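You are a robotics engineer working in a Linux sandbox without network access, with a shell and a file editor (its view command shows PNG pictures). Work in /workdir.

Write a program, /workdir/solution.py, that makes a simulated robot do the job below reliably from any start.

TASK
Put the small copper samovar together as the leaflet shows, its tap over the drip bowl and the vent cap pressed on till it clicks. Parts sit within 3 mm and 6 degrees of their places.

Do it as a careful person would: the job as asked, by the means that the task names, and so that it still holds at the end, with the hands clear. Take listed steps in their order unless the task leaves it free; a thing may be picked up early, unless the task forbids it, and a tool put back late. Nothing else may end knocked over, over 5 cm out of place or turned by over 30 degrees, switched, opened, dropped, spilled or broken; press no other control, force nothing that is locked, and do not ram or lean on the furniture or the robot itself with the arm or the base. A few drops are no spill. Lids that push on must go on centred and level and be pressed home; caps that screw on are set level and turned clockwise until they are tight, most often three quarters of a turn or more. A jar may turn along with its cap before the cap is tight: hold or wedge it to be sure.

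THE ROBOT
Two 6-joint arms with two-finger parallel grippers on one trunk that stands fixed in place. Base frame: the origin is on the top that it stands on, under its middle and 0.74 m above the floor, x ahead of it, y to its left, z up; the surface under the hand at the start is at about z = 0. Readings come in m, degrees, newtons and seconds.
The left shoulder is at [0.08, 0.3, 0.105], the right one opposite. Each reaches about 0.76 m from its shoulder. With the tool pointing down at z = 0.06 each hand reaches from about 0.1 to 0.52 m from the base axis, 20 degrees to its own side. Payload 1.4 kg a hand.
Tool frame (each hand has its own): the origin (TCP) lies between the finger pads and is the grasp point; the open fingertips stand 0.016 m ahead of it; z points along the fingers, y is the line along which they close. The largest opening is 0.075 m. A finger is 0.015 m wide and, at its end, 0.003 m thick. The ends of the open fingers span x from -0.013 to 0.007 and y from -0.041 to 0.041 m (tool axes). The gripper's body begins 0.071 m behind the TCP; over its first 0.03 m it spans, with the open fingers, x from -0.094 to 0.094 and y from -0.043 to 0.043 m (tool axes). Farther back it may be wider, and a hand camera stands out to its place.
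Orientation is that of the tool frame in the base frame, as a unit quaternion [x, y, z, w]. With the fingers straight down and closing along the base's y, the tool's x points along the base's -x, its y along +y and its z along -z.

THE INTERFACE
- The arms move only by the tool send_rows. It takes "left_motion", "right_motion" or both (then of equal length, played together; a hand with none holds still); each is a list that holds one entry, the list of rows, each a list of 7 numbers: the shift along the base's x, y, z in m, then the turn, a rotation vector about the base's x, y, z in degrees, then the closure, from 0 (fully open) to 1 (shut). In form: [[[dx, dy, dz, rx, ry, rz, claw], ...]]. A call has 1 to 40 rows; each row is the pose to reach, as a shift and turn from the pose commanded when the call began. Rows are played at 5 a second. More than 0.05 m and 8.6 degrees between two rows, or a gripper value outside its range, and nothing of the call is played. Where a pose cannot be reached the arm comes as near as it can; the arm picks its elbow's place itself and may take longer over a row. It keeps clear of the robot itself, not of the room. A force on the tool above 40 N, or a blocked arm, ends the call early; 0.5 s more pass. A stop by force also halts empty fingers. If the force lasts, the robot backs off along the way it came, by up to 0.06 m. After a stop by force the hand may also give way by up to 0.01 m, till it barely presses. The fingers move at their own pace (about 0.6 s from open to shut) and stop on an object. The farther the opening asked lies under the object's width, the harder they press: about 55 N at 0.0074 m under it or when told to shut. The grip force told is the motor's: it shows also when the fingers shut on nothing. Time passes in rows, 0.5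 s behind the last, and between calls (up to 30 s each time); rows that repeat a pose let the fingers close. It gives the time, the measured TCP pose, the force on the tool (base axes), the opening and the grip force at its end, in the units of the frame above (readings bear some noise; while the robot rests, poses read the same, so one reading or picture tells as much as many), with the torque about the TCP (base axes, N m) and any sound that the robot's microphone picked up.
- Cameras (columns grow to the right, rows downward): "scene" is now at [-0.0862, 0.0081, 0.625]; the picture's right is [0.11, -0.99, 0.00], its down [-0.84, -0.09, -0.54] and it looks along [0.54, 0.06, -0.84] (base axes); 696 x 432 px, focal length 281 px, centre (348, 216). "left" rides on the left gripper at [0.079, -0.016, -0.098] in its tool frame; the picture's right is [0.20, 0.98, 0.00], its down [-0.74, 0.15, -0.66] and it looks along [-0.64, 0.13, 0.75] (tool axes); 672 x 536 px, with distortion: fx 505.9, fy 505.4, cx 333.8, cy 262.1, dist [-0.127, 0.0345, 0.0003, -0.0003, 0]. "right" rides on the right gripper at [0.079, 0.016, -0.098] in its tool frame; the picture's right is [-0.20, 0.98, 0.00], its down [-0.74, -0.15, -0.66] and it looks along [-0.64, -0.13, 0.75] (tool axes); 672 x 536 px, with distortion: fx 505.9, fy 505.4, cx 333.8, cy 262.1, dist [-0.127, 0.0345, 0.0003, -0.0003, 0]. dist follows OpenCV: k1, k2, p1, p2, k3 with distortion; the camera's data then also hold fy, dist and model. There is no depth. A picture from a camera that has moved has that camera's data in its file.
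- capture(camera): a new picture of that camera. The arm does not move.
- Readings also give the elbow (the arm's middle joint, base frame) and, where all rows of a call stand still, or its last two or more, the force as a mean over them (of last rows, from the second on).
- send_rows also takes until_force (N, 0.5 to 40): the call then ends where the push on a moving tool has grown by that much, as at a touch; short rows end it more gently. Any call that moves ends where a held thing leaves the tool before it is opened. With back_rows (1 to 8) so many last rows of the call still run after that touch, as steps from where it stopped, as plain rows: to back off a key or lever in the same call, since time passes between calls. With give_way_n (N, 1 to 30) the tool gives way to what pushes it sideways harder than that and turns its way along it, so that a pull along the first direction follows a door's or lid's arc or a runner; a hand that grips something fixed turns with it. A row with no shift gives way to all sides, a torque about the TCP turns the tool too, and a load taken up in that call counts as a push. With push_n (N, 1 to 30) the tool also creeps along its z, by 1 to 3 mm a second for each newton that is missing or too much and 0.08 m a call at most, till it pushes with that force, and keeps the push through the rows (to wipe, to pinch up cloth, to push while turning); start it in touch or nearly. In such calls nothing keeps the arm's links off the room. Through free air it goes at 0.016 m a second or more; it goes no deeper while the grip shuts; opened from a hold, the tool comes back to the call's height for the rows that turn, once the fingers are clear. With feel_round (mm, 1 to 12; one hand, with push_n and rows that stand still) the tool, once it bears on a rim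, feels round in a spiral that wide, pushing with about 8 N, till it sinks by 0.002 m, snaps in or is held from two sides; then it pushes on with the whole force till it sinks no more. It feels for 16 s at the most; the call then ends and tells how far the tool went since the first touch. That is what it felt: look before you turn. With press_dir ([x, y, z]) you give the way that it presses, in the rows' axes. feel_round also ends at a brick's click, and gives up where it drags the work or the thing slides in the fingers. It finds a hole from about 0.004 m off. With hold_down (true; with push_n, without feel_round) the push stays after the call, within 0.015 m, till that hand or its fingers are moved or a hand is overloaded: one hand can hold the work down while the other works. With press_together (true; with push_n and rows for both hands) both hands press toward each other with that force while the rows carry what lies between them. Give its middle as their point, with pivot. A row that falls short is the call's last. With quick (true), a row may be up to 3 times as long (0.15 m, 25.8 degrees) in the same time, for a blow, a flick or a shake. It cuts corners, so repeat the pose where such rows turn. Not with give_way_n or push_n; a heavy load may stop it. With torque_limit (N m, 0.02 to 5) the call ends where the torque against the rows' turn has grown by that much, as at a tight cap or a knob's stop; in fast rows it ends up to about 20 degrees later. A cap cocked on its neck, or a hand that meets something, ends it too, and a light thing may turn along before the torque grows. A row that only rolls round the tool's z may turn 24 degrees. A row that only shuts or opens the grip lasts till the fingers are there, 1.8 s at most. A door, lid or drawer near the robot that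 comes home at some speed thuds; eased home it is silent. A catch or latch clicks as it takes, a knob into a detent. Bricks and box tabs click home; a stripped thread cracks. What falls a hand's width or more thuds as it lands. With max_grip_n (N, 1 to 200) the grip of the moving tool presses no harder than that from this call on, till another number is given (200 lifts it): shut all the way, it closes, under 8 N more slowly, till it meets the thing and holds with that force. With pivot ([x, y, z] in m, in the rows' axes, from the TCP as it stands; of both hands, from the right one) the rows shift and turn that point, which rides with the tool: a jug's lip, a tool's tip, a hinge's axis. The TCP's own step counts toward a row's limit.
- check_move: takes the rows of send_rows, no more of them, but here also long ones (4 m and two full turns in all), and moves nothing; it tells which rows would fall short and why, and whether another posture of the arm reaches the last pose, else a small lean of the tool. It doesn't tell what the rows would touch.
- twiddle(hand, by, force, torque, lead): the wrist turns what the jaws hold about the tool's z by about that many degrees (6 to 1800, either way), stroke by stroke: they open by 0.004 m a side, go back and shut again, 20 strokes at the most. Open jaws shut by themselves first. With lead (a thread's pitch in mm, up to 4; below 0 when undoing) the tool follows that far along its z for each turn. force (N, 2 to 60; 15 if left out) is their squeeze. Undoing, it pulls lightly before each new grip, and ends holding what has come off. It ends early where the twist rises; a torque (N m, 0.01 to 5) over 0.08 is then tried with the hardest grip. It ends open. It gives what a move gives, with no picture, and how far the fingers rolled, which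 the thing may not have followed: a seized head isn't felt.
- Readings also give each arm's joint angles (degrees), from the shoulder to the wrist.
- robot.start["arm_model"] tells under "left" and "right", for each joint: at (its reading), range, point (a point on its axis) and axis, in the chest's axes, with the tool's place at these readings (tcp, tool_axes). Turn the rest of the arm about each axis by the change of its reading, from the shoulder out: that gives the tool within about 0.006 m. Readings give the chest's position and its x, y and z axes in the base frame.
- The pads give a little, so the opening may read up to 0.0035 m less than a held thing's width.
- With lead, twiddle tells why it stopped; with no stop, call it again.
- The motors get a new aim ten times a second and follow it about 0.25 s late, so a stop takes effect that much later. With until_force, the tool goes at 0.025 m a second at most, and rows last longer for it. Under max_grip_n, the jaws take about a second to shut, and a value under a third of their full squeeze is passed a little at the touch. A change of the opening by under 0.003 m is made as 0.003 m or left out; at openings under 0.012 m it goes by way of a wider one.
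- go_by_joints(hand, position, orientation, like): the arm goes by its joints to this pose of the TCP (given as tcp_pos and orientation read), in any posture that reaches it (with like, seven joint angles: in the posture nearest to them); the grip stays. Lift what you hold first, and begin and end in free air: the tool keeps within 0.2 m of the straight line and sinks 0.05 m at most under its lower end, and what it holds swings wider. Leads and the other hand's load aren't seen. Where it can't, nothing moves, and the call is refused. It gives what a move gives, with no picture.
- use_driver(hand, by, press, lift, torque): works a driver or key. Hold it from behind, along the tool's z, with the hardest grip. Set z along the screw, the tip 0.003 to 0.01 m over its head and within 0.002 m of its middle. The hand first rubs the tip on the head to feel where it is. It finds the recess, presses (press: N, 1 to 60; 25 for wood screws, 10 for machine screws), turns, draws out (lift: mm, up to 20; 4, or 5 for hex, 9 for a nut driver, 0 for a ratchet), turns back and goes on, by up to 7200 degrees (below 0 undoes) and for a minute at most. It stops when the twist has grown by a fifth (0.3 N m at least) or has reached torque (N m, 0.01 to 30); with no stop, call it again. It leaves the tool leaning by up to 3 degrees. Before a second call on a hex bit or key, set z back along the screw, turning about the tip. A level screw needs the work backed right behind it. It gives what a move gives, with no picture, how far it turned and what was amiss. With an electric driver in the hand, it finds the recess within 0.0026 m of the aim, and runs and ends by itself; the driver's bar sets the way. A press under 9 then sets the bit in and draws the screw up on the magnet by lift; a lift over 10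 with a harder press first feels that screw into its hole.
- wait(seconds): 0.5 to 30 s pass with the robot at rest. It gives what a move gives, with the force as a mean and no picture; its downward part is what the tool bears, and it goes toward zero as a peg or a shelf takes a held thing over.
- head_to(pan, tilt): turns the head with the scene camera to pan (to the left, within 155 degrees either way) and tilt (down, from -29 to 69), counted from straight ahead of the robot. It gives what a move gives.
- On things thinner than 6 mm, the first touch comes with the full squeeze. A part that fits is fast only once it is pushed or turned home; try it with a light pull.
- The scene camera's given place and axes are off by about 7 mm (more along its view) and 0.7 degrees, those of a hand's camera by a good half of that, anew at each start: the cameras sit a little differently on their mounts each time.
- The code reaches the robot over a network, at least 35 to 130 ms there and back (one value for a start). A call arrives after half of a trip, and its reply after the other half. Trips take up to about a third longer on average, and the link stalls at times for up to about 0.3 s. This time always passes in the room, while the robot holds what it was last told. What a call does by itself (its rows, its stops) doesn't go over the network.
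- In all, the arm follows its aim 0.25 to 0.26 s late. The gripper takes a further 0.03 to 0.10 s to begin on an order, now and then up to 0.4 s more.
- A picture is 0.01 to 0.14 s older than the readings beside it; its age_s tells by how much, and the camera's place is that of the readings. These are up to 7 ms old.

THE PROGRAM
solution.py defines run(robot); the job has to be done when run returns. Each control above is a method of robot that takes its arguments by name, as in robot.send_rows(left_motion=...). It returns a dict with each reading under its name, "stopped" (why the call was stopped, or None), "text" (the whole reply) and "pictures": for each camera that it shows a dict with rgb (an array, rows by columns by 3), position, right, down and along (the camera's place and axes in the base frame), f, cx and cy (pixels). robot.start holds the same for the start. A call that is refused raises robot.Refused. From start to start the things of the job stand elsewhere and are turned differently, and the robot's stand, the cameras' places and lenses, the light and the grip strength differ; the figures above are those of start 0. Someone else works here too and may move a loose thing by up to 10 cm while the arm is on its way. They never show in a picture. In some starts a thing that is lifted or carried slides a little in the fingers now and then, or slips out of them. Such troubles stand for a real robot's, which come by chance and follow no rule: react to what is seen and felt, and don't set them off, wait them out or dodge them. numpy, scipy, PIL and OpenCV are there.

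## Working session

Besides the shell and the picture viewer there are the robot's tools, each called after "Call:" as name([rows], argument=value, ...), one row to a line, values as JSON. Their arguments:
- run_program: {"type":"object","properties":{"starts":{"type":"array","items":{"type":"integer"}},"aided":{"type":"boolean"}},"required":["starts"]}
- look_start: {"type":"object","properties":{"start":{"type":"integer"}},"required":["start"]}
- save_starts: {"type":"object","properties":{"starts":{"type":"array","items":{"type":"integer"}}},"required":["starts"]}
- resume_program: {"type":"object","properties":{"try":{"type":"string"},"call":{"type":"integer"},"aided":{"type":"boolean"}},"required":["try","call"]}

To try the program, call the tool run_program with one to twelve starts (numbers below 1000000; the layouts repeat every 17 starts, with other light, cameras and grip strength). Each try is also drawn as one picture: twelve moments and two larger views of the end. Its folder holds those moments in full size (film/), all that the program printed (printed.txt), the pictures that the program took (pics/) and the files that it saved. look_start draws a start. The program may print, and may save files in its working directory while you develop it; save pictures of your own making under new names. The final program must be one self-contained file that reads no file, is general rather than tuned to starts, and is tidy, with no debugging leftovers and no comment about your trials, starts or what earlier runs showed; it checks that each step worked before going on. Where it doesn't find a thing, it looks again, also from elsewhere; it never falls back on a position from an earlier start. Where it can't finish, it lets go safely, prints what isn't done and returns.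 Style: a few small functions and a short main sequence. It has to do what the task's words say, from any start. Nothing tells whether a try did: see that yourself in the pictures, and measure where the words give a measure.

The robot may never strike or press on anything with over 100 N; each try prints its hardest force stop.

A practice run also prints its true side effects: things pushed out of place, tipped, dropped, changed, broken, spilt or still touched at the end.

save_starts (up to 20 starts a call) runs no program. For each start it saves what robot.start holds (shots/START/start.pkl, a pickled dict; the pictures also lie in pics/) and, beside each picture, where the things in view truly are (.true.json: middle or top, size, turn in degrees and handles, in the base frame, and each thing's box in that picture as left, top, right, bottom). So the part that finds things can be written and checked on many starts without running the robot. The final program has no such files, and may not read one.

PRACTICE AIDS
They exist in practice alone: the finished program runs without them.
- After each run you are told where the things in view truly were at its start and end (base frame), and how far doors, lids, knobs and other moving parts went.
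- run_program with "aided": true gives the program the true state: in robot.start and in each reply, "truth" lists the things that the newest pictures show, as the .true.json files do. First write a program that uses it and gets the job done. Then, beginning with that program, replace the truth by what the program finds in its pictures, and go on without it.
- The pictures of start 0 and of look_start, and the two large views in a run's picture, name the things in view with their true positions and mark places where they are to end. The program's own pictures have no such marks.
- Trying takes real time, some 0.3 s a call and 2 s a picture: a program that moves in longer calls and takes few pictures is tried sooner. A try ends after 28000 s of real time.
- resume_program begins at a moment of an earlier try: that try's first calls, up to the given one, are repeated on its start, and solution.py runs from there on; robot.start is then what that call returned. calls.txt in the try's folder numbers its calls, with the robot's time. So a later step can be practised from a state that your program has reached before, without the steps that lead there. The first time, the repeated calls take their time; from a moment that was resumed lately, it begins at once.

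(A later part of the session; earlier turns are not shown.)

```bash
cd /workdir/dev; cat kin.py arm0.py geo.py match.py
```

```text
import numpy as np, pickle, json, time
from scipy.spatial.transform import Rotation as Rot

DOWN = np.diag([-1., 1., -1.])
def rot(axis, deg):
    return Rot.from_rotvec(np.asarray(axis, float) * np.radians(deg)).as_matrix()
def rx(d): return rot([1, 0, 0], d)
def ry(d): return rot([0, 1, 0], d)
def rz(d): return rot([0, 0, 1], d)
def rotvec(R): return Rot.from_matrix(R).as_rotvec()
def orient(yaw, pitch=0., roll=0.):
    """fingers down, leaned forward by pitch, heading yaw, rolled about own z"""
    return rz(yaw) @ ry(-pitch) @ DOWN @ rz(roll)

class Chain:
    def __init__(s, start, side):
        m = start['arm_model'][side]
        use = [i for i in range(7) if np.linalg.norm(m['axis'][i]) > .5]
        s.use = use
        chest = np.array(start['chest position'])
        s.at = np.array(m['at'])[use]
        s.lo, s.hi = np.array(m['range'])[use].T
        s.pt = np.array(m['point'])[use] + chest
        s.ax = np.array(m['axis'])[use]
        s.ax /= np.linalg.norm(s.ax, axis=1)[:, None]
        s.p0 = np.array(m['tcp']) + chest
        s.R0 = Rot.from_matrix(np.array(m['tool_axes']).T).as_matrix()
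    def fk(s, q, full=False):
        R, t = np.eye(3), np.zeros(3)
        P, A = [], []
        for a, c, d in zip(s.ax, s.pt, np.radians(q - s.at)):
            P.append(R @ c + t); A.append(R @ a)
            K = np.array([[0, -a[2], a[1]], [a[2], 0, -a[0]], [-a[1], a[0], 0]])
            Q = np.eye(3) + np.sin(d) * K + (1 - np.cos(d)) * K @ K
            t = t + R @ (c - Q @ c); R = R @ Q
        p = R @ s.p0 + t
        return (p, R @ s.R0, np.array(P), np.array(A)) if full else (p, R @ s.R0)
    def ik(s, p, R, q=None, n=40, clip=False):
        q = s.at.copy() if q is None else np.array(q, float)
        for _ in range(n):
            pp, RR, P, A = s.fk(q, True)
            e = np.r_[p - pp, .2 * rotvec(R @ RR.T)]
            if np.abs(e).max() < 2e-5: break
            J = np.r_[np.cross(A, pp - P).T, .2 * A.T]
            d = J.T @ np.linalg.solve(J @ J.T + 1e-5 * np.eye(6), e)
            q = q + np.degrees(d) * min(1, .5 / np.abs(d).max())
            if clip: q = np.clip(q, s.lo, s.hi)
        return q, np.linalg.norm(e)
    def margin(s, q): return np.minimum(q - s.lo, s.hi - q).min()

class Arm:
    def __init__(s, robot, side):
        s.robot, s.side = robot, side
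        s.chain = Chain(robot.start, side)
        s.last = robot.start
        s.p, s.R = s.read()
        s.q = s.joints()
        s.claw = 0.
        pic = robot.start['pictures'][side]
        s.cam_R = s.R.T @ np.array([pic['right'], pic['down'], pic['along']]).T
        s.cam_p = s.R.T @ (pic['position'] - s.p)
    def joints(s): return np.array(s.last[s.side + '_joint angles'])[s.chain.use]
    def read(s):
        return np.array(s.last[s.side+'_tcp_pos']), Rot.from_quat(s.last[s.side+'_orientation']).as_matrix()
    def play(s, poses, hold=1, **kw):
        poses = list(poses) + [poses[-1]] * hold
        for k in range(0, len(poses), 40):
            part = poses[k:k+40]
            rows = [[float(v) for v in (*(p - s.p), *np.degrees(rotvec(R @ s.R.T)), s.claw)] for p, R in part]
            s.last = s.robot.send_rows(**{s.side+'_motion': [rows]}, **kw)
            s.p, s.R = part[-1]
            if 'out of reach' in s.last['text'] or s.last['stopped']:
                print('NOTE', s.last['stopped'], [l for l in s.last['text'].split('\n') if 'reach' in l or 'stop' in l])
                s.p, s.R = s.read()
                break
        s.q = s.chain.ik(s.p, s.R, s.joints())[0]
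        return s.last
    def line(s, p=None, R=None, claw=None, step=0.04, astep=8., **kw):
        p = s.p if p is None else np.array(p, float)
        R = s.R if R is None else R
        if claw is not None: s.claw = claw
        d, rv = p - s.p, rotvec(R @ s.R.T)
        n = max(1, int(np.ceil(max(np.linalg.norm(d)/step, np.degrees(np.linalg.norm(rv))/astep))))
        return s.play([(s.p + d*k/n, Rot.from_rotvec(rv*k/n).as_matrix() @ s.R) for k in range(1, n+1)], **kw)
    def swing(s, p, R, **kw):
        q, e = s.chain.ik(np.array(p, float), R, s.q)
        if e > 1e-3 or s.chain.margin(q) < 1:
            print('UNREACHABLE', p, q.round(), e); return None
        n = 1
        while True:
            poses = [s.chain.fk(s.q + (q - s.q) * k / n) for k in range(n + 1)]
            if all(np.linalg.norm(a[0]-b[0]) < .04 and np.linalg.norm(rotvec(a[1] @ b[1].T)) < .13 for a, b in zip(poses, poses[1:])): break
            n += 1
        return s.play(poses[1:], **kw)
    def aim(s, target, dist, R, px=(0, -.25)):
        ray = s.cam_R @ np.array([px[0], px[1], 1.])
        return np.array(target) - R @ (s.cam_p + ray / np.linalg.norm(ray) * dist)
    def heading(s, p):
        d = np.array(p)[:2] - s.chain.pt[0][:2]
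        return np.degrees(np.arctan2(d[1], d[0]))
import numpy as np, cv2
from scipy.spatial import ConvexHull
from kin import *

MM = 1e-3
def unit(v):
    v = np.asarray(v, float)
    return v / np.maximum(np.linalg.norm(v, axis=-1, keepdims=True), 1e-12)
def pose(p=(0, 0, 0), R=np.eye(3)):
    T = np.eye(4); T[:3, :3] = R; T[:3, 3] = p
    return T
def inv(T): return pose(-T[:3, :3].T @ T[:3, 3], T[:3, :3].T)
def apply(T, pts): return pts @ T[:3, :3].T + T[:3, 3]
def nudge(d): return pose(d[:3], Rot.from_rotvec(d[3:]).as_matrix())
def twist(T): return np.r_[T[:3, 3], rotvec(T[:3, :3])]

class Lathe:
    """profile (r, z[, marked]) in mm, run counterclockwise round the material"""
    def __init__(s, profile, at=(0, 0, 0), axis=(0, 0, 1)):
        s.rz = np.array([p[:2] for p in profile], float) * MM
        z = unit(axis); x = unit(np.cross([0, 1, 0] if abs(z[1]) < .9 else [0, 0, 1], z))
        s.T = pose(np.array(at) * MM, np.array([x, np.cross(z, x), z]).T)
        s.back = inv(s.T)
        s.d = np.diff(s.rz, axis=0)
        s.n = unit(s.d[:, ::-1] * [1, -1])
        bend = (s.n[1:] * s.n[:-1]).sum(1)
        s.crease = np.array([p[2] if len(p) > 2 else b < .82 for p, b in zip(profile[1:-1], bend)], bool)
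    def edges(s, eye, step):
        e = apply(s.back, eye); P, D = [], []
        for i, (r, z) in enumerate(s.rz[1:-1]):
            a = np.linspace(0, 2 * np.pi, max(8, int(2 * np.pi * r / step)), endpoint=False)
            u = np.c_[np.cos(a), np.sin(a), 0 * a]
            f = [nr * (u @ e - r) + nz * (e[2] - z) > 0 for nr, nz in s.n[i:i + 2]]
            keep = f[0] | f[1] if s.crease[i] else f[0] ^ f[1]
            P.append(u[keep] * r + [0, 0, z]); D.append(u[keep][:, [1, 0, 2]] * [-1, 1, 0])
        for (r, z), (dr, dz), (nr, nz) in zip(s.rz, s.d, s.n):
            c = (nr * r + nz * (z - e[2])) / max(nr * np.hypot(*e[:2]), 1e-9)
            if nr > .05 and abs(c) < .97:
                n = int(np.hypot(dr, dz) / step + .5); k = (np.arange(n) + .5) / max(n, 1)
                for a in np.arctan2(e[1], e[0]) + np.arccos(c) * np.array([1, -1]):
                    u = np.array([np.cos(a), np.sin(a), 0])
                    P.append(np.outer(r + k * dr, u) + np.outer(z + k * dz, [0, 0, 1]))
                    D.append(np.tile(unit(dr * u + [0, 0, dz]), (n, 1)))
        return apply(s.T, np.vstack(P)), np.vstack(D) @ s.T[:3, :3].T
    def hit(s, eye, pts):
        """first hit along eye->pts as a fraction of the way (inf: none)"""
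        e = apply(s.back, eye); v = (apply(s.back, pts) - e)[:, None, :]
        nr, nz = s.n.T; r0, z0 = s.rz[:-1].T
        k0, k1 = nr * r0 - nz * (e[2] - z0), -nz * v[..., 2]
        a = nr ** 2 * (v[..., :2] ** 2).sum(-1) - k1 ** 2
        b = nr ** 2 * (v[..., :2] @ e[:2]) - k0 * k1
        disc = b * b - a * (nr ** 2 * (e[:2] @ e[:2]) - k0 ** 2)
        root = np.sqrt(np.maximum(disc, 0)); best = np.full(len(pts), np.inf)
        for sign in (1, -1):
            t = (-b + sign * root) / np.where(np.abs(a) < 1e-14, 1e-14, a)
            x = e + t[..., None] * v
            dr, dz = np.hypot(x[..., 0], x[..., 1]) - r0, x[..., 2] - z0
            along = (dr * s.d[:, 0] + dz * s.d[:, 1]) / (s.d ** 2).sum(1)
            ok = (t > 0) & (along >= 0) & (along <= 1) & (np.abs(nr * dr + nz * dz) < 1e-6)
            best = np.minimum(best, np.where(ok, t, np.inf).min(1))
        return best

class Block:
    def __init__(s, corners, drawn=True):
        s.v = np.array(corners, float) * MM
        hull = ConvexHull(s.v); s.eq = hull.equations
        s.lines = [(np.delete(f, k), i, j) for i, f in enumerate(hull.simplices) for k, j in enumerate(hull.neighbors[i])
                   if drawn and i < j and s.eq[i, :3] @ s.eq[j, :3] < .9995]
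    def edges(s, eye, step):
        front = s.eq @ np.r_[eye, 1] > 0; P, D = [np.zeros((0, 3))], [np.zeros((0, 3))]
        for (a, b), i, j in s.lines:
            if front[i] ^ front[j] or front[i] and s.eq[i, :3] @ s.eq[j, :3] < .5:
                d = s.v[b] - s.v[a]; n = max(1, int(np.linalg.norm(d) / step))
                P.append(s.v[a] + np.outer((np.arange(n) + .5) / n, d)); D.append(np.tile(unit(d), (n, 1)))
        return np.vstack(P), np.vstack(D)
    def hit(s, eye, pts):
        rate = (pts - eye) @ s.eq[:, :3].T
        t = -(s.eq @ np.r_[eye, 1]) / np.where(np.abs(rate) < 1e-12, 1e-12, rate)
        enter, leave = np.where(rate < 0, t, -np.inf).max(1), np.where(rate >= 0, t, np.inf).min(1)
        return np.where((enter < leave) & (enter > 0), enter, np.inf)

def rod(a, b, r):
    d = np.subtract(b, a); h = np.linalg.norm(d)
    return Lathe([(0, 0), (r, 0, 0), (r, h, 0), (0, h)], a, d)

def hidden(solids, eye, pts, slack=.0007):
    lim = 1 - slack / np.linalg.norm(pts - eye, axis=1)
    out = np.zeros(len(pts), bool)
    for s in solids: out |= s.hit(eye, pts) < lim
    return out

def outline(solids, eye, step):
    P, D = (np.vstack(x) for x in zip(*(s.edges(eye, step) for s in solids)))
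    keep = ~hidden(solids, eye, P)
    return P[keep], D[keep]

class View:
    def __init__(s, pic):
        s.rgb = np.asarray(pic['rgb'])
        s.f = np.array([pic['f'], pic.get('fy', pic['f'])]); s.c = np.array([pic['cx'], pic['cy']])
        s.k = np.array(pic.get('dist', np.zeros(5)), float)
        s.T = pose(pic['position'], Rot.from_matrix(np.array([pic['right'], pic['down'], pic['along']]).T).as_matrix())
        im = cv2.GaussianBlur(np.sqrt(s.rgb.astype(np.float32) + 10) * 16, (0, 0), .8)
        s.gx, s.gy = cv2.Sobel(im, -1, 1, 0, scale=.125), cv2.Sobel(im, -1, 0, 1, scale=.125)
        s.size = np.array(s.rgb.shape[1::-1])
    def project(s, X):
        x, y = (X[..., :2] / np.maximum(X[..., 2:], .01)).T
        r2 = np.minimum(x * x + y * y, 1.5); k1, k2, p1, p2, k3 = s.k
        g = 1 + r2 * (k1 + r2 * (k2 + r2 * k3))
        return np.array([x * g + 2 * p1 * x * y + p2 * (r2 + 2 * x * x), y * g + p1 * (r2 + 2 * y * y) + 2 * p2 * x * y]).T * s.f + s.c
    def rays(s, px):
        K = np.array([[s.f[0], 0, s.c[0]], [0, s.f[1], s.c[1]], [0, 0, 1]])
        xy = cv2.undistortPoints(np.asarray(px, float).reshape(-1, 1, 2), K, s.k)[:, 0]
        return np.c_[xy, np.ones(len(xy))]
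    def trace(s, T, P, D):
        X = apply(T, P); px = s.project(X)
        t = unit(s.project(X + 1e-4 * D @ T[:3, :3].T) - px)
        return X, px, t[:, ::-1] * [1, -1]
    def inside(s, px, m=3): return ((px > m) & (px < s.size - 1 - m)).all(-1)
    def ridge(s, px, n, offs):
        at = (px[:, None] + offs[None, :, None] * n[:, None]).astype(np.float32)
        gx, gy = (cv2.remap(g, at[..., 0], at[..., 1], cv2.INTER_LINEAR) for g in (s.gx, s.gy))
        nx, ny = n[:, 0, None, None], n[:, 1, None, None]
        return np.linalg.norm(gx * nx + gy * ny, axis=-1), np.linalg.norm(gy * nx - gx * ny, axis=-1)
    def snap(s, px, n, sigma):
        """offset along n to the likeliest edge, and its weight"""
        L = int(2.5 * sigma + 2); offs = np.arange(-L, L + 1.)
        e, cross = s.ridge(px, n, offs)
        a, b, c = e[:, :-2], e[:, 1:-1], e[:, 2:]
        at = offs[1:-1] + .5 * (a - c) / np.minimum(a - 2 * b + c, -1e-6)
        good = np.maximum(b - 2 * cross[:, 1:-1], 0)
        w = np.where((b >= a) & (b > c), good ** 2 / (good ** 2 + 9) * np.exp(-.5 * (at / sigma) ** 2), 0)
        k = w.argmax(1); i = np.arange(len(px))
        return np.where(w[i, k] > 0, at[i, k], 0), w[i, k]

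def jac(view, T, X, n):
    """d(normal pixel)/d(twist in the part's frame)"""
    g = n * view.f / X[:, 2:]
    g = np.c_[g, -(g * X[:, :2]).sum(1) / X[:, 2]] @ T[:3, :3]
    return np.c_[g, np.cross(apply(inv(T), X), g)]

def draw(view, items, scale=2, box=None):
    im = cv2.resize(view.rgb[..., ::-1], None, fx=scale, fy=scale, interpolation=cv2.INTER_CUBIC)
    for solids, T, col in items:
        P, D = outline(solids, inv(T)[:3, 3], 3 * np.linalg.norm(T[:3, 3]) / view.f[0])
        for u, v in (view.project(apply(T, P)) + .5) * scale - .5:
            if abs(u) < 1e4 and abs(v) < 1e4: cv2.circle(im, (int(u * 8), int(v * 8)), 8, col, -1, cv2.LINE_AA, 3)
    return im

def load(path):
    pic = json.load(open(path[:-4] + '.json')); pic['rgb'] = cv2.imread(path)[..., ::-1]
    return View(pic)
from geo import *

def bearings(view):
    """edge evidence at half size for eight directions, less what clutter alone would give"""
    if not hasattr(view, 'maps'):
        xx, xy, yy = ((a * b).sum(-1) for a, b in ((view.gx, view.gx), (view.gx, view.gy), (view.gy, view.gy)))
        maps = []
        for a in np.arange(8) * np.pi / 8:
            c, s = np.float32(np.cos(a)), np.float32(np.sin(a))
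            e = c * c * xx + 2 * c * s * xy + s * s * yy
            good = np.maximum(np.sqrt(np.abs(e)) - 2 * np.sqrt(np.abs(xx + yy - e)), 0) ** 2
            m = cv2.pyrDown(cv2.dilate(good / (good + 9), np.ones((3, 3))))
            maps.append(m - .6 * cv2.blur(m, (15, 15)))
        view.maps = np.array(maps)
    return view.maps

def samples(view, solids, T, screens=(), gap=4):
    eye = inv(T)[:3, 3]
    P, D = outline(solids, eye, gap * np.linalg.norm(eye) / view.f[0])
    X = apply(T, P); keep = view.inside(view.project(X)) & (X[:, 2] > .02)
    for other, To in screens:
        back = inv(To)
        keep[keep] = ~hidden(other, back[:3, 3], apply(back, X[keep]))
    return P[keep], D[keep]

def shifts(view, px, n, reach):
    maps = bearings(view); r = int(reach / 2) + 1
    maps = np.pad(maps, ((0, 0), (r, r), (r, r)))
    total = np.zeros((2 * r + 1, 2 * r + 1), np.float32)
    for (u, v), b in zip(np.round(px / 2).astype(int), np.round(np.arctan2(n[:, 1], n[:, 0]) * 8 / np.pi).astype(int) % 8):
        total += maps[b, v:v + 2 * r + 1, u:u + 2 * r + 1]
    return total / (len(px) + 10), 2 * np.stack(np.meshgrid(*[np.arange(-r, r + 1)] * 2), -1)

def refine(view, solids, T, T0, stiff, screens=(), sigmas=(3, 3, 2, 2, 1.3, 1.3, 1, 1)):
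    for i, sigma in enumerate(sigmas):
        if i % 3 == 0: P, D = samples(view, solids, T, screens)
        if len(P) < 10: return T, np.zeros((6, 6)), 0.
        X, px, n = view.trace(T, P, D)
        off, w = view.snap(px, n, sigma)
        J = jac(view, T, X, n); info = (J.T * w) @ J / sigma ** 2
        step = np.linalg.solve(info + stiff, (J.T * w) @ off / sigma ** 2 - stiff @ twist(inv(T0) @ T))
        T = T @ nudge(step)
    return T, info, w.sum() / (len(w) + 5)

def locate(view, solids, T0, cov, screens=(), yaws=(0,), tries=4):
    c = solids[0].T[:3, 3] + [0, 0, solids[0].rz[:, 1].mean()] if hasattr(solids[0], 'rz') else np.zeros(3)
    found = []
    for yaw in yaws:
        Z = pose(R=rz(yaw)); A = np.kron(np.eye(2), rz(yaw).T)
        Ty, cy = T0 @ Z, A @ cov @ A.T
        X = apply(Ty, c[None]); ray = unit(X[0]); dist = np.linalg.norm(X)
        J = np.r_[jac(view, Ty, np.r_[X, X], np.eye(2)), [np.r_[ray @ Ty[:3, :3], np.cross(c, ray @ Ty[:3, :3])]]]
        S = J @ cy @ J.T; gain = cy @ J.T @ np.linalg.inv(S)
        lean = S[2, :2] @ np.linalg.inv(S[:2, :2]); spread = np.sqrt(S[2, 2])
        k = int(2 * spread / (.04 * dist) + .5)
        for depth in np.arange(-k, k + 1) * .04 * dist:
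            T = Ty @ nudge(gain @ [0, 0, depth])
            P, D = samples(view, solids, T, screens, 6)
            if len(P) < 10: continue
            _, px, n = view.trace(T, P, D)
            score, d = shifts(view, px, n, 3.5 * np.sqrt(max(S[0, 0], S[1, 1])) + 2)
            d = np.dstack([d, np.full(score.shape, depth)])
            score = score - .004 * ((d @ np.linalg.inv(S + np.diag([2, 2, (.02 * dist) ** 2]))) * d).sum(-1)
            peaks = np.argwhere(score >= cv2.dilate(score, np.ones((5, 5))))
            for v, u in sorted(peaks, key=lambda i: -score[tuple(i)])[:3]:
                found.append((score[v, u], Ty @ nudge(gain @ d[v, u]), Ty, np.linalg.inv(cy)))
    fits = [refine(view, solids, *f[1:], screens) for f in sorted(found, key=lambda f: -f[0])[:tries]]
    return max(fits, key=lambda f: f[2], default=(T0, np.zeros((6, 6)), 0.))
```

```bash
cd /workdir/dev; cat models.py shapefit.py sv.py cal1.py cal2.py sf.sh mont.py crop.py; for f in shape_*.json; do echo $f; cat $f; echo; done; cat ../show_true.py; ls ../runs ../pics | head -100
```

```text
from geo import *
class Pm(dict):
    """records the parameters that a model reads"""
    def __call__(s, name, v): return s.setdefault(name, float(v))
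def path(pts, r): return [rod(a, b, r) for a, b in zip(pts, pts[1:])]
def foot(p):
    t=4; x=-108; w=26
    return [Lathe([(0,0),(62,0),(62,t),(p('r1',50),t),(p('r1b',48),p('z1',8),1),(p('r2',36),p('z2',16),0),(p('r3',31),p('z3',24),0),(p('r3',31),p('z4',40),0),(p('r5',33),44),(p('r6',26),44,1),(p('r7',24.5),p('z7',42.3),1),(p('r7',24.5),p('z8',22)),(0,p('z8',22))]),
            Lathe([(0,0),(34,0),(34,t),(p('b1',20.5),t),(p('b1',20.5),p('bz',10)),(p('b2',19),p('bz',10)),(p('b3',17.5),p('bz3',8.5)),(p('b3',17.5),t),(0,t)],(x,0,0)),
            Block([(a,b,c) for a in (-50,-85) for b in (-w,w) for c in (0,t+.8)],False)]
def grate(p):
    return [Lathe([(0,0),(23,0),(23,p('t',4)),(p('r',6.5),p('t',4)),(p('r',6.5),p('z',20)),(p('r2',4),23),(0,23)])]
def bowl(p):
    return [Lathe([(0,0),(p('r0',18),0),(p('r0',18),p('z0',6)),(p('r',27),p('z1',12)),(p('r',27),26),(p('ri',24.5),26),(p('ri',24.5),p('z2',15)),(0,p('z3',10))])]
def tank(p):
    x=-p('tx',85); zt=p('tz',48); hy=p('hy',79); hz=p('hz',80); hw=p('hw',18)
    out=[Lathe([(0,0),(p('r0',22),0),(p('r0',22),p('z0',8)),(p('r1',40),p('z1',18),0),(p('r2',53),p('z2',35),0),(p('r3',58),p('z3',55),0),(p('r3',58),p('z4',80)),(p('r5',60),p('z4',80)),(p('r5',60),p('z5',88)),(p('r6',56.5),p('z5',88)),(p('r6',56.5),50),(40,25),(p('rc',19),25),(p('rc',19),p('zc',126)),(p('rc2',17.5),128),(p('rc3',16),128),(p('rc3',16),60),(0,60)]),
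         Lathe([(0,p('t0',25)),(p('t1',5),p('t0',25)),(p('tr',9),p('t2',30)),(p('tr',9),zt),(p('ti',5.5),zt),(p('ti',5.5),32),(0,32)],(x,0,0))]
    out+=[rod((-50,0,p('pz',40)),(x+6,0,p('pz',40)),p('pr',5))]
    out+=path([(x-6,0,p('s0',36)),(-p('s1',102),0,p('s2',35)),(-p('s3',107),0,p('s4',29)),(-p('s3',107),0,p('s5',18))],p('sr',3.8))
    for g in (1,-1):
        out+=[Lathe([(0,-hw),(p('hr',6),-hw),(p('hr',6),hw),(0,hw)],(0,g*hy,hz),(1,0,0))]
        for e in (1,-1): out+=path([(e*p('ax',15),g*55,p('az',62)),(e*p('ax',15),g*p('ay',74),p('az2',63)),(e*p('ax',15),g*hy,hz-4)],p('ar',2.3))
    return out
def key(p):
    r=p('hr',15); c=p('hc',30); t=p('ht',2.7); a=np.arange(7)*2*np.pi/7
    return [Lathe([(0,0),(p('r0',3),0),(p('r',4.2),p('z0',2)),(p('r',4.2),p('z1',14)),(p('rc',9),p('z1',14)),(p('rc',9),p('z2',16.5)),(3,p('z3',19)),(0,p('z3',19))]),
            Block([(x,r*np.sin(b),c+p('hv',14)*np.cos(b)) for x in (-t,t) for b in a])]
def lid(p):
    knob=[(0,8),(p('k0',4),8),(p('k0',4),p('kz0',12),0),(p('k1',7),p('kz1',22)),(p('k2',3),27),(0,27)]
    return [Lathe([(p('ri',20),p('zt',23)),(p('ri',20),0),(p('r0',55),0),(p('r0',55),p('z0',5)),(60,p('z0',5)),(60,p('z1',7.5)),(p('rc',25),p('z2',11)),(p('rc',25),p('zt',23)),(p('ri',20),p('zt',23)),(p('ri',20),0)]),
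            Lathe(knob,(0,p('ky',44),0)),Lathe(knob,(0,-p('ky',44),0)),
            Lathe([(0,8),(p('vr',3.5),8),(p('vr',3.5),p('vz',17)),(0,p('vz',17))],(p('vx',42),0,0))]
def cap(p):
    return [Lathe([(0,0),(p('r',8),0),(p('r',8),p('z',14)),(p('r2',3),18),(0,18)])]
def crown(p):
    return [Lathe([(p('ri',17),p('zl',29)),(p('ri',17),p('zi',18)),(p('rb',21),p('zi',18)),(p('rb',21),0),(p('r0',26),0),(p('r0',26),p('z0',19),0),(p('r',30),p('z1',25)),(p('r',30),36),(p('r2',24.5),36),(p('r3',22.5),p('z3',34)),(p('r3',22.5),p('zl',29)),(p('ri',17),p('zl',29)),(p('ri',17),p('zi',18))])]
def pot(p):
    out=[Lathe([(0,0),(p('r0',20),0),(p('r0',20),p('z0',8)),(p('r1',27),p('z1',11),0),(p('r2',35),p('z2',20),1),(p('r3',37),p('z3',29),1),(p('r4',33),p('z4',38),0),(p('rn',22.5),p('z5',46)),(p('rn',22.5),p('z6',52),1),(p('rn',22.5),p('z7',55),1),(p('rn',22.5),56),(p('ri',19),56),(p('ri2',18),p('zi',54),0),(p('ri2',18),p('zi2',46)),(30,30),(0,12)])]
    out+=path([(0,33,p('s0',23)),(0,p('s1',46),p('s2',27)),(0,p('s3',54),p('s4',43)),(0,p('s5',61),p('s6',50))],p('sr',4))
    out+=path([(0,-28,p('h0',43)),(0,-p('h1',50),p('h2',47)),(0,-p('h3',60),p('h4',42)),(0,-p('h5',62),p('h6',31)),(0,-p('h7',54),p('h8',21)),(0,-33,p('h9',19))],p('hr',4))
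    return out
def infuser(p):
    return [Lathe([(0,0),(p('r0',15.5),0),(p('r',17),p('z0',2)),(p('r',17),p('z1',31)),(23,p('z1',31)),(23,39),(p('r2',16),39),(p('ri',15),p('z2',38)),(p('ri',15),p('z3',3)),(0,p('z3',3))])]
def top(p):
    return [Lathe([(0,0),(p('r0',13),0),(p('r0',13),p('z0',6)),(23,p('z0',6)),(23,p('z1',8)),(p('k0',6),p('z2',12)),(p('k1',7),p('z3',22)),(p('k2',4),26),(0,26)])]
MAKE={'samovar foot':foot,'iron grate':grate,'brass drip bowl':bowl,'copper samovar tank':tank,'brass tap key':key,'copper samovar lid':lid,'brass vent cap':cap,'brass crown':crown,'small white teapot':pot,'steel tea infuser':infuser,'small teapot lid':top}
SHORT={v.__name__:k for k,v in MAKE.items()}
OFFSET={'samovar foot':(-40,0),'copper samovar tank':(-25.5,0),'small white teapot':(0,0)}
def true_pose(t):
    R=rz(t['yaw']+90)
    p=np.array(t['centre'])-R@np.r_[OFFSET.get(t['name'],(0,0)),0]*MM; p[2]=t['foot_top_z'][0]
    return pose(p,R)
def params(n):
    try: return Pm(json.load(open(f'/workdir/dev/shape_{n}.json')))
    except FileNotFoundError: return Pm()
def model(n): return globals()[n](params(n))
from sv import *
from match import *
import models, sys
from models import *
def adj(T):
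    R,p=T[:3,:3],T[:3,3]; A=np.zeros((6,6)); A[:3,:3]=A[3:,3:]=R; A[:3,3:]=np.cross(p,R.T).T
    return A
def prior(T0):
    A=adj(inv(T0)); return A@np.diag([.006]*3+[.05]*3)**2@A.T+np.diag([.001]*3+[.002,.002,.02])**2
def views(n):
    out=[]
    for k in S:
        for i,r in enumerate(S[k]):
            if r['name']==SHORT[n]:
                t=[t for t in r['things'] if t['name']==r['name']]
                if t: out.append((f'{k}{i}',r['view'],inv(r['view'].T)@true_pose(t[0])))
    return out
def show(n,vs,Ts,sol,cols=4,size=400,tags=None):
    ims=[]
    for j,((k,v,_),T) in enumerate(zip(vs,Ts)):
        px=v.project(apply(T,outline(sol,inv(T)[:3,3],.003)[0])); lo,hi=px.min(0),px.max(0)
        h=max(hi-lo)/2+10; sc=max(1,int(size/2/h+.99))
        ims.append(crop(draw(v,[(sol,T,(0,0,255))],sc),(lo+hi)/2*sc,h*sc,size,k+(' %.2f'%tags[j] if tags else '')))
    tile(ims,cols)
def shape_step(n,p,vs,Ts,sigma,fixed=(),soft=1.):
    f=getattr(models,n); sol=f(p); names=[k for k in p if k not in fixed]
    alt=[f(Pm({**p,k:p[k]+.02})) for k in names]
    H=np.eye(len(names))/soft**2; g=np.zeros(len(names)); back=[]
    for (k,v,T0),T in zip(vs,Ts):
        eye=inv(T)[:3,3]; step=2*np.linalg.norm(eye)/v.f[0]
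        P,D=samples(v,sol,T,(),2); X,px,nn=v.trace(T,P,D); off,w=v.snap(px,nn,sigma); w=w/sigma**2
        J=jac(v,T,X,nn); K=np.zeros((len(P),len(names)))
        from scipy.spatial import cKDTree
        for j,s2 in enumerate(alt):
            P2,D2=(np.vstack(x) for x in zip(*(s.edges(eye,step) for s in s2)))
            d,i=cKDTree(np.c_[P2,D2*.003]).query(np.c_[P,D*.003])
            K[:,j]=np.where(d<1e-4,((v.project(apply(T,P2[i]))-px)*nn).sum(1)/.02,0)
        st=np.linalg.inv(prior(T0)); A=(J.T*w)@J+st; B=(J.T*w)@K; b=(J.T*w)@off-st@twist(inv(T0)@T)
        H+=(K.T*w)@K-B.T@np.linalg.solve(A,B); g+=(K.T*w)@off-B.T@np.linalg.solve(A,b); back.append((A,B,b))
    d=np.linalg.solve(H,g)
    for k,x in zip(names,d): p[k]+=x
    return [T@nudge(np.linalg.solve(A,b-B@d)) for T,(A,B,b) in zip(Ts,back)],dict(zip(names,np.sqrt(np.diag(np.linalg.inv(H)))))
if __name__=='__main__':
    n=sys.argv[1]; opt=dict(a.split('=') for a in sys.argv[2:])
    p=params(n); f=getattr(models,n); sol=f(p)
    for a in opt.get('set','').split(','):
        if a: p[a.split(':')[0]]=float(a.split(':')[1])
    sol=f(p)
    vs=[v for v in views(n) if v[0] not in opt.get('skip','').split(',')]
    if 'only' in opt: vs=[v for v in vs if v[0] in opt['only'].split(',')]
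    fits=[locate(v,sol,T0,prior(T0),tries=6) for k,v,T0 in vs]; Ts=[f_[0] for f_ in fits]
    if 'fit' in opt:
        for sigma in [float(x) for x in opt['fit'].split(',') for _ in range(3)]:
            Ts,sd=shape_step(n,p,vs,Ts,sigma,opt.get('fix','').split(','),.3)
        sol=f(p); print(n,' '.join('%s=%.1f%s'%(k,p[k],'?' if sd.get(k,0)>.2 else '') for k in p))
        json.dump(p,open(f'shape_{n}.json','w'))
        fits=[refine(v,sol,T,T0,np.linalg.inv(prior(T0)),sigmas=(1,1)) for (k,v,T0),T in zip(vs,Ts)]
    print(' '.join('%s:%.2f'%(v[0],f_[2]) for v,f_ in zip(vs,fits)))
    pickle.dump({v[0]:T for v,T in zip(vs,Ts)},open(f'poses_{n}.pkl','wb'))
    sh=[i for i,v in enumerate(vs) if 'show' not in opt or v[0] in opt['show'].split(',')]
    show(n,[vs[i] for i in sh],[Ts[i] for i in sh],sol,int(opt.get('cols',4)),int(opt.get('size',380)),[fits[i][2] for i in sh])
from geo import *
import sys
def survey(run):
    out=[]
    for r in pickle.load(open(f'../runs/{run}/survey.pkl','rb')):
        pic=r[2] if 'rgb' in r[2] else r[2][r[1]]
        out.append(dict(name=r[0],side=r[1],view=View(pic),text=r[3],things=r[-1]))
    return out
S={'a':survey('005_start11'),'b':survey('007_start13'),'c':survey('007_start1')}
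def get(k): return S[k[0]][int(k[1:])]
import os
def tile(ims,cols,out=os.environ.get('OUT','../pics/a.png')):
    ims=list(ims)
    while len(ims)%cols: ims.append(np.zeros_like(ims[0]))
    cv2.imwrite(out,np.vstack([np.hstack(ims[i:i+cols]) for i in range(0,len(ims),cols)]))
def crop(im,c,h,size,tag='',flip=True):
    cx,cy=int(c[0]),int(c[1]);h=int(h)
    im=cv2.copyMakeBorder(im,2000,2000,2000,2000,0)[cy-h+2000:cy+h+2000,cx-h+2000:cx+h+2000]
    if flip: im=im[::-1,::-1]
    im=cv2.resize(im,(size,size),interpolation=cv2.INTER_CUBIC if size>2*h else cv2.INTER_AREA)
    cv2.putText(im,tag,(3,14),0,.5,(0,0,255),1); return im
if __name__=='__main__':
    ims=[]
    for a in sys.argv[3:]:
        k,cx,cy,h=a.split(',')
        ims.append(crop(get(k)['view'].rgb[...,::-1],(int(cx),int(cy)),int(h),int(sys.argv[2]),k))
    tile(ims,int(sys.argv[1]))
from match import *
from models import *
import re,sys
def field(text,k): return np.array(json.loads(re.search(re.escape(k)+r': (.*)',text).group(1)))
def adj(T):
    R,p=T[:3,:3],T[:3,3]; A=np.zeros((6,6)); A[:3,:3]=A[3:,3:]=R; A[:3,3:]=np.cross(p,R.T).T
    return A
def prior(T0):
    A=adj(inv(T0)); return A@np.diag([.008]*3+[.05]*3)**2@A.T+np.diag([.001]*3+[.002,.002,.02])**2
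if __name__=='__main__':
  sol=model('foot')
  for st in sys.argv[1:]:
    obs={}
    for i,(tag,side,pic,text,things) in enumerate(pickle.load(open(f'../runs/008_start{st}/survey.pkl','rb'))):
        if tag=='fingers': continue
        v=View(pic); W=true_pose([t for t in things if t['name']==tag][0]); T0=inv(v.T)@W
        T,info,sc=locate(v,sol,T0,prior(T0),tries=6)
        T,info,sc=refine(v,sol,T,T0,np.linalg.inv(prior(T0)),sigmas=(5,4,3,3,2,2,1.3,1.3,1,1))
        Tt=pose(field(text,side+'_tcp_pos'),Rot.from_quat(field(text,side+'_orientation')).as_matrix())
        obs.setdefault(side,[]).append(dict(k=i,T=T,info=info,sc=sc,W=W,cam=v.T,tool=Tt,q=field(text,side+'_joint angles')[[0,1,3,4,5,6]]))
    pickle.dump(obs,open(f'obs_{st}.pkl','wb'))
    for side in obs: print(st,side,' '.join('%.2f'%o['sc'] for o in obs[side]))
from cal1 import *
from scipy.optimize import least_squares
np.set_printoptions(linewidth=200,suppress=True,precision=2)
def torques(ch,q):
    p,R,P,A=ch.fk(q,True)
    pts=[(P[1]+P[2])/2,(P[2]+P[3])/2,(P[3]+P[4])/2,P[5]+R[:,2]*.04]; m=[1.3,1.0,.5,.8]; first=[2,3,4,6]
    return np.array([sum(mm*np.cross(x-P[j],[0,0,-9.81])@A[j] for x,mm,f in zip(pts,m,first) if j<f) for j in range(6)])
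def run(st,side,mode,verbose=False):
    start=pickle.load(open(f'../shots/{st}/start.pkl','rb')); ch=Chain(start,side)
    obs=[o for o in pickle.load(open(f'obs_{st}.pkl','rb'))[side] if o['sc']>.55]
    for o in obs:
        o['qq']=ch.ik(o['tool'][:3,3],o['tool'][:3,:3],o['q'])[0]; o['tau']=torques(ch,o['qq']); o['mount']=inv(o['tool'])@o['cam']
        o['L']=np.linalg.cholesky(np.linalg.inv(np.linalg.inv(o['info'])*4+np.diag([.0002]*3+[.001]*3)**2)).T
    sd=np.r_[[2]*6,[.003]*3,[.007]*3,[.002,.002,.0005,1e-4,1e-4,.01],np.array([1e-6,.3,.3,1,1,1])*(1 if 's' in mode else 1e-6),np.array([1e-6,1e-6,1e-6,1,1,1])*(1 if 'b' in mode else 1e-6),np.array([.003]*3+[.01]*3)*(1 if 'o' in mode else 1e-6),np.ones(12)*(1 if 'h' in mode else 1e-6),np.ones(6)*(.03 if 'g' in mode else 1e-6)]
    def pred(x,o):
        qr=np.radians(o['qq']-ch.at)
        q=o['qq']+x[:6]+x[18:24]*o['tau']+x[24:30]*np.tanh(o['tau']/.05)+x[36:42]*np.sin(qr)+x[42:48]*(np.cos(qr)-1)+x[48:54]*(o['qq']-ch.at)
        return inv(pose(ch.pt[0])@nudge(x[30:36])@pose(-ch.pt[0])@pose(*ch.fk(q))@o['mount']@nudge(x[6:12]))@o['W']@nudge(x[12:18])
    def res(z): return np.r_[z,np.concatenate([o['L']@twist(inv(o['T'])@pred(z*sd,o)) for o in obs])]
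    z=np.zeros(len(sd)); act=np.where(sd>2e-6)[0]
    for it in range(4):
        r0=res(z); J=np.array([(res(z+1e-4*np.eye(len(z))[j])-r0)/1e-4 for j in act]).T
        w=np.ones(len(r0))
        if it>1: w[len(z):]=np.repeat(1/(1+(r0[len(z):].reshape(-1,6)**2).sum(1)/100),6)
        z[act]-=np.linalg.solve((J.T*w)@J,(J.T*w)@r0)
    x=z*sd
    E=np.array([np.r_[(lambda a,b:(a[:3,3]-b[:3,3])*1000)(o['W']@inv(o['T'])@pose([0,0,.2]),o['W']@inv(pred(x,o))@pose([0,0,.2])),np.degrees(rotvec(pred(x,o)[:3,:3].T@o['T'][:3,:3]))] for o in obs])
    print(st,side,mode,'rms',E.std(0),'off',x[:6],'sag',x[18:24],'play',x[27:30] if 'b' in mode else '')
    if verbose:
        print('   mount',x[6:9]*1000,np.degrees(x[9:12]),'base',x[30:33]*1000,np.degrees(x[33:36]),'h',x[36:48],'g',x[48:54])
    if verbose>1:
        for o,e in zip(obs,E): print('   ',o['k'],o['qq'].round(0),o['tau'],e)
if __name__=='__main__':
  for st in sys.argv[2].split(','):
    for side in ('left','right'):
        for mode in sys.argv[1].split(','): run(st,side,mode,int(sys.argv[3]))
#!/bin/bash
# sf.sh name opts...  -> pics/s_name.png
export OMP_NUM_THREADS=1 OPENBLAS_NUM_THREADS=1
OUT=../pics/s_$1.png python3 shapefit.py "$@"
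import cv2,sys,numpy as np
# mont.py out cols scale [r] files...
out,cols,scale=sys.argv[1],int(sys.argv[2]),float(sys.argv[3]); fs=sys.argv[4:]
rot=fs[0]=='r'
if rot: fs=fs[1:]
ims=[]
for f in fs:
    im=cv2.imread(f)
    if rot and 'scene' not in f: im=im[::-1,::-1].copy()
    im=cv2.resize(im,None,fx=scale,fy=scale,interpolation=cv2.INTER_AREA if scale<1 else cv2.INTER_CUBIC)
    cv2.putText(im,f.split('/')[-1][:-4],(3,14),0,.5,(0,0,255),1); ims.append(im)
H=max(i.shape[0] for i in ims);W=max(i.shape[1] for i in ims)
rows=(len(ims)+cols-1)//cols
M=np.zeros((rows*H,cols*W,3),np.uint8)
for k,i in enumerate(ims): M[k//cols*H:k//cols*H+i.shape[0],k%cols*W:k%cols*W+i.shape[1]]=i
cv2.imwrite(out,M)
import cv2,sys,numpy as np
# crop.py out cols size  file:cx,cy,half ...   (raw pixel coords, shown rotated 180)
out,cols,size=sys.argv[1],int(sys.argv[2]),int(sys.argv[3])
ims=[]
for a in sys.argv[4:]:
    f,c=a.split(':'); cx,cy,h=map(int,c.split(','))
    im=cv2.imread(f); im=cv2.copyMakeBorder(im,400,400,400,400,0)[cy-h+400:cy+h+400,cx-h+400:cx+h+400]
    if 'scene' not in f: im=im[::-1,::-1]
    im=cv2.resize(im,(size,size),interpolation=cv2.INTER_CUBIC)
    cv2.putText(im,f.split('/')[-1][:-4],(3,14),0,.5,(0,0,255),1); ims.append(im)
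while len(ims)%cols: ims.append(np.zeros_like(ims[0]))
cv2.imwrite(out,np.vstack([np.hstack(ims[i:i+cols]) for i in range(0,len(ims),cols)]))
shape_bowl.json
{"r0": 16.79793330035904, "z0": 6.0, "r": 28.24534949135427, "z1": 14.025255576619461, "ri": 25.470033085997176, "z2": 12.143941099442143, "z3": 10.0}
shape_cap.json
{"r": 7.601488300700839, "z": 13.765833891156824, "r2": 2.944477536570659}
shape_crown.json
{"ri": 16.468485773454006, "zl": 27.996033949995923, "zi": 18.730873921506117, "rb": 21.445304055294095, "r0": 26.11695879906741, "z0": 19.66681228626959, "r": 30.1176936409376, "z1": 25.615061286987405, "r2": 25.075622703412048, "r3": 23.23129859759425, "z3": 33.95248173836993}
shape_foot.json
{"r1": 49.468107518113605, "r1b": 48.021006403689974, "z1": 8.688268498937312, "r2": 34.432956440694696, "z2": 15.032881032084898, "r3": 30.84856049156587, "z3": 22.73948620513342, "z4": 40.45983196251301, "r5": 33.04069596208369, "r6": 25.893665733001704, "r7": 24.62312767091283, "z7": 42.03184237126548, "z8": 21.621738740814415, "b1": 20.47337055692469, "bz": 10.044563191486489, "b2": 19.26332467668343, "b3": 17.482761143316576, "bz3": 8.516189553528541}
shape_grate.json
{"t": 4.258501384188827, "r": 6.07787602945085, "z": 20.781038454561685, "r2": 5.009629825879313}
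shape_infuser.json
{"r0": 16.35613949788091, "r": 17.845153003770054, "z0": 0.8071145159736278, "z1": 29.897275691950103, "r2": 16.085866482351687, "ri": 14.805104494893166, "z2": 36.347530189812815, "z3": 2.665716251632887}
shape_key.json
{"hr": 14.340015281839309, "hc": 30.47474150563765, "ht": 2.734570882511998, "r0": 3.6236992494261138, "r": 4.49361194948875, "z0": 2.0246728110252343, "z1": 14.006222210432526, "rc": 8.828178103510744, "z2": 16.819560031888013, "z3": 19.895107923018433, "hv": 12.897117114684576}
shape_lid.json
{"k0": 5.78980616127603, "kz0": 11.092253621509883, "k1": 7.0062403631259516, "kz1": 21.255168824316037, "k2": 1.3467624445025033, "ri": 20.443143306322813, "zt": 22.60129200138365, "r0": 55.44214471459774, "z0": 5.560834752921384, "z1": 7.616667319698494, "rc": 25.99712452520333, "z2": 9.687366221034479, "ky": 47.04778555262148, "vr": 3.835456071128211, "vz": 15.357281729187642, "vx": 43.11918256074683}
shape_pot.json
{"r0": 22.089800314669677, "z0": 8.198774507376122, "r1": 27.8514130078267, "z1": 11.821435000816557, "r2": 35.73674145479312, "z2": 19.1822056873466, "r3": 37.7048902511742, "z3": 31.118727706185346, "r4": 34.220134194020645, "z4": 39.99187566429237, "rn": 23.20737916635348, "z5": 46.3057553610166, "z6": 52.49193980449433, "z7": 55.940004718691185, "ri": 18.559046248616667, "ri2": 18.7669788297445, "zi": 53.97263060089484, "zi2": 43.979395547203275, "s0": 22.816983827834676, "s1": 50.04411123883499, "s2": 29.276995296124802, "s3": 54.61155112600565, "s4": 45.42667037946636, "s5": 62.478990693239645, "s6": 52.04517620340789, "sr": 4.546338127223209, "h0": 41.90067663247571, "h1": 51.55518555803262, "h2": 46.34093868403754, "h3": 59.04399663781156, "h4": 41.46948809753503, "h5": 60.80823541717815, "h6": 30.37051548305176, "h7": 54.79779083146724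, "h8": 21.947149145458386, "h9": 18.09441472322542, "hr": 3.866538688868786}
shape_tank.json
{"tx": 84.0459308995935, "tz": 46.12164759529529, "hy": 78.91529701358488, "hz": 76.8648919313308, "hw": 19.08425542568589, "r0": 23.272720602559403, "z0": 5.789830047776681, "r1": 44.79910480057639, "z1": 20.012054894123338, "r2": 53.19587190693338, "z2": 35.7256627832792, "r3": 56.267999424753555, "z3": 53.115356895847306, "z4": 80.01846113492734, "r5": 58.88320771771673, "z5": 89.17291398548628, "r6": 54.78657067941617, "rc": 19.74773002724147, "zc": 127.21369225940067, "rc2": 16.737091590059705, "rc3": 16.637752544688095, "t0": 25.01897208525918, "t1": 5.920975772628286, "tr": 9.703322295312153, "t2": 26.053944449226094, "ti": 6.240271676565592, "pz": 38.30662164446224, "pr": 1.6619001981127766, "s0": 34.23237001083649, "s1": 101.64685742783554, "s2": 32.28759712752988, "s3": 107.32098840914975, "s4": 28.515964225725302, "s5": 17.077828190492355, "sr": 3.5897415475739565, "hr": 5.389308908703652, "ax": 15.967592714226612, "az": 58.51451672664479, "ay": 73.5753676642838, "az2": 61.231014173668356, "ar": 0.6140303687773664}
shape_top.json
{"r0": 12.245725767951324, "z0": 6.073387215183975, "z1": 7.889370109165285, "k0": 5.081059601766499, "z2": 11.307076798602623, "k1": 6.84803952915085, "z3": 22.840969364206547, "k2": 3.967005927911666}
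import json,sys,pickle
for s in range(17):
    t=json.load(open(f'shots/{s}/pics/000_scene.true.json'))
    print('---',s)
    for th in t['things']:
        print('  %-24s'%th['name'],th['centre'],th['size'],th['yaw'],th['tilt'],th['foot_top_z'],{k:v for k,v in th.items() if k not in('name','centre','size','yaw','tilt','foot_top_z','box')})
../pics:
a.png
b.png
m0.png
m1.png
m2.png
s_bowl.png
s_cap.png
s_crown.png
s_foot.png
s_grate.png
s_infuser.png
s_key.png
s_lid.png
s_pot.png
s_tank.png
s_top.png

../runs:
002_start1
003_start1
004_start1
005_start11
006_start11
007_start1
007_start13
008_start11
008_start14
008_start6
```

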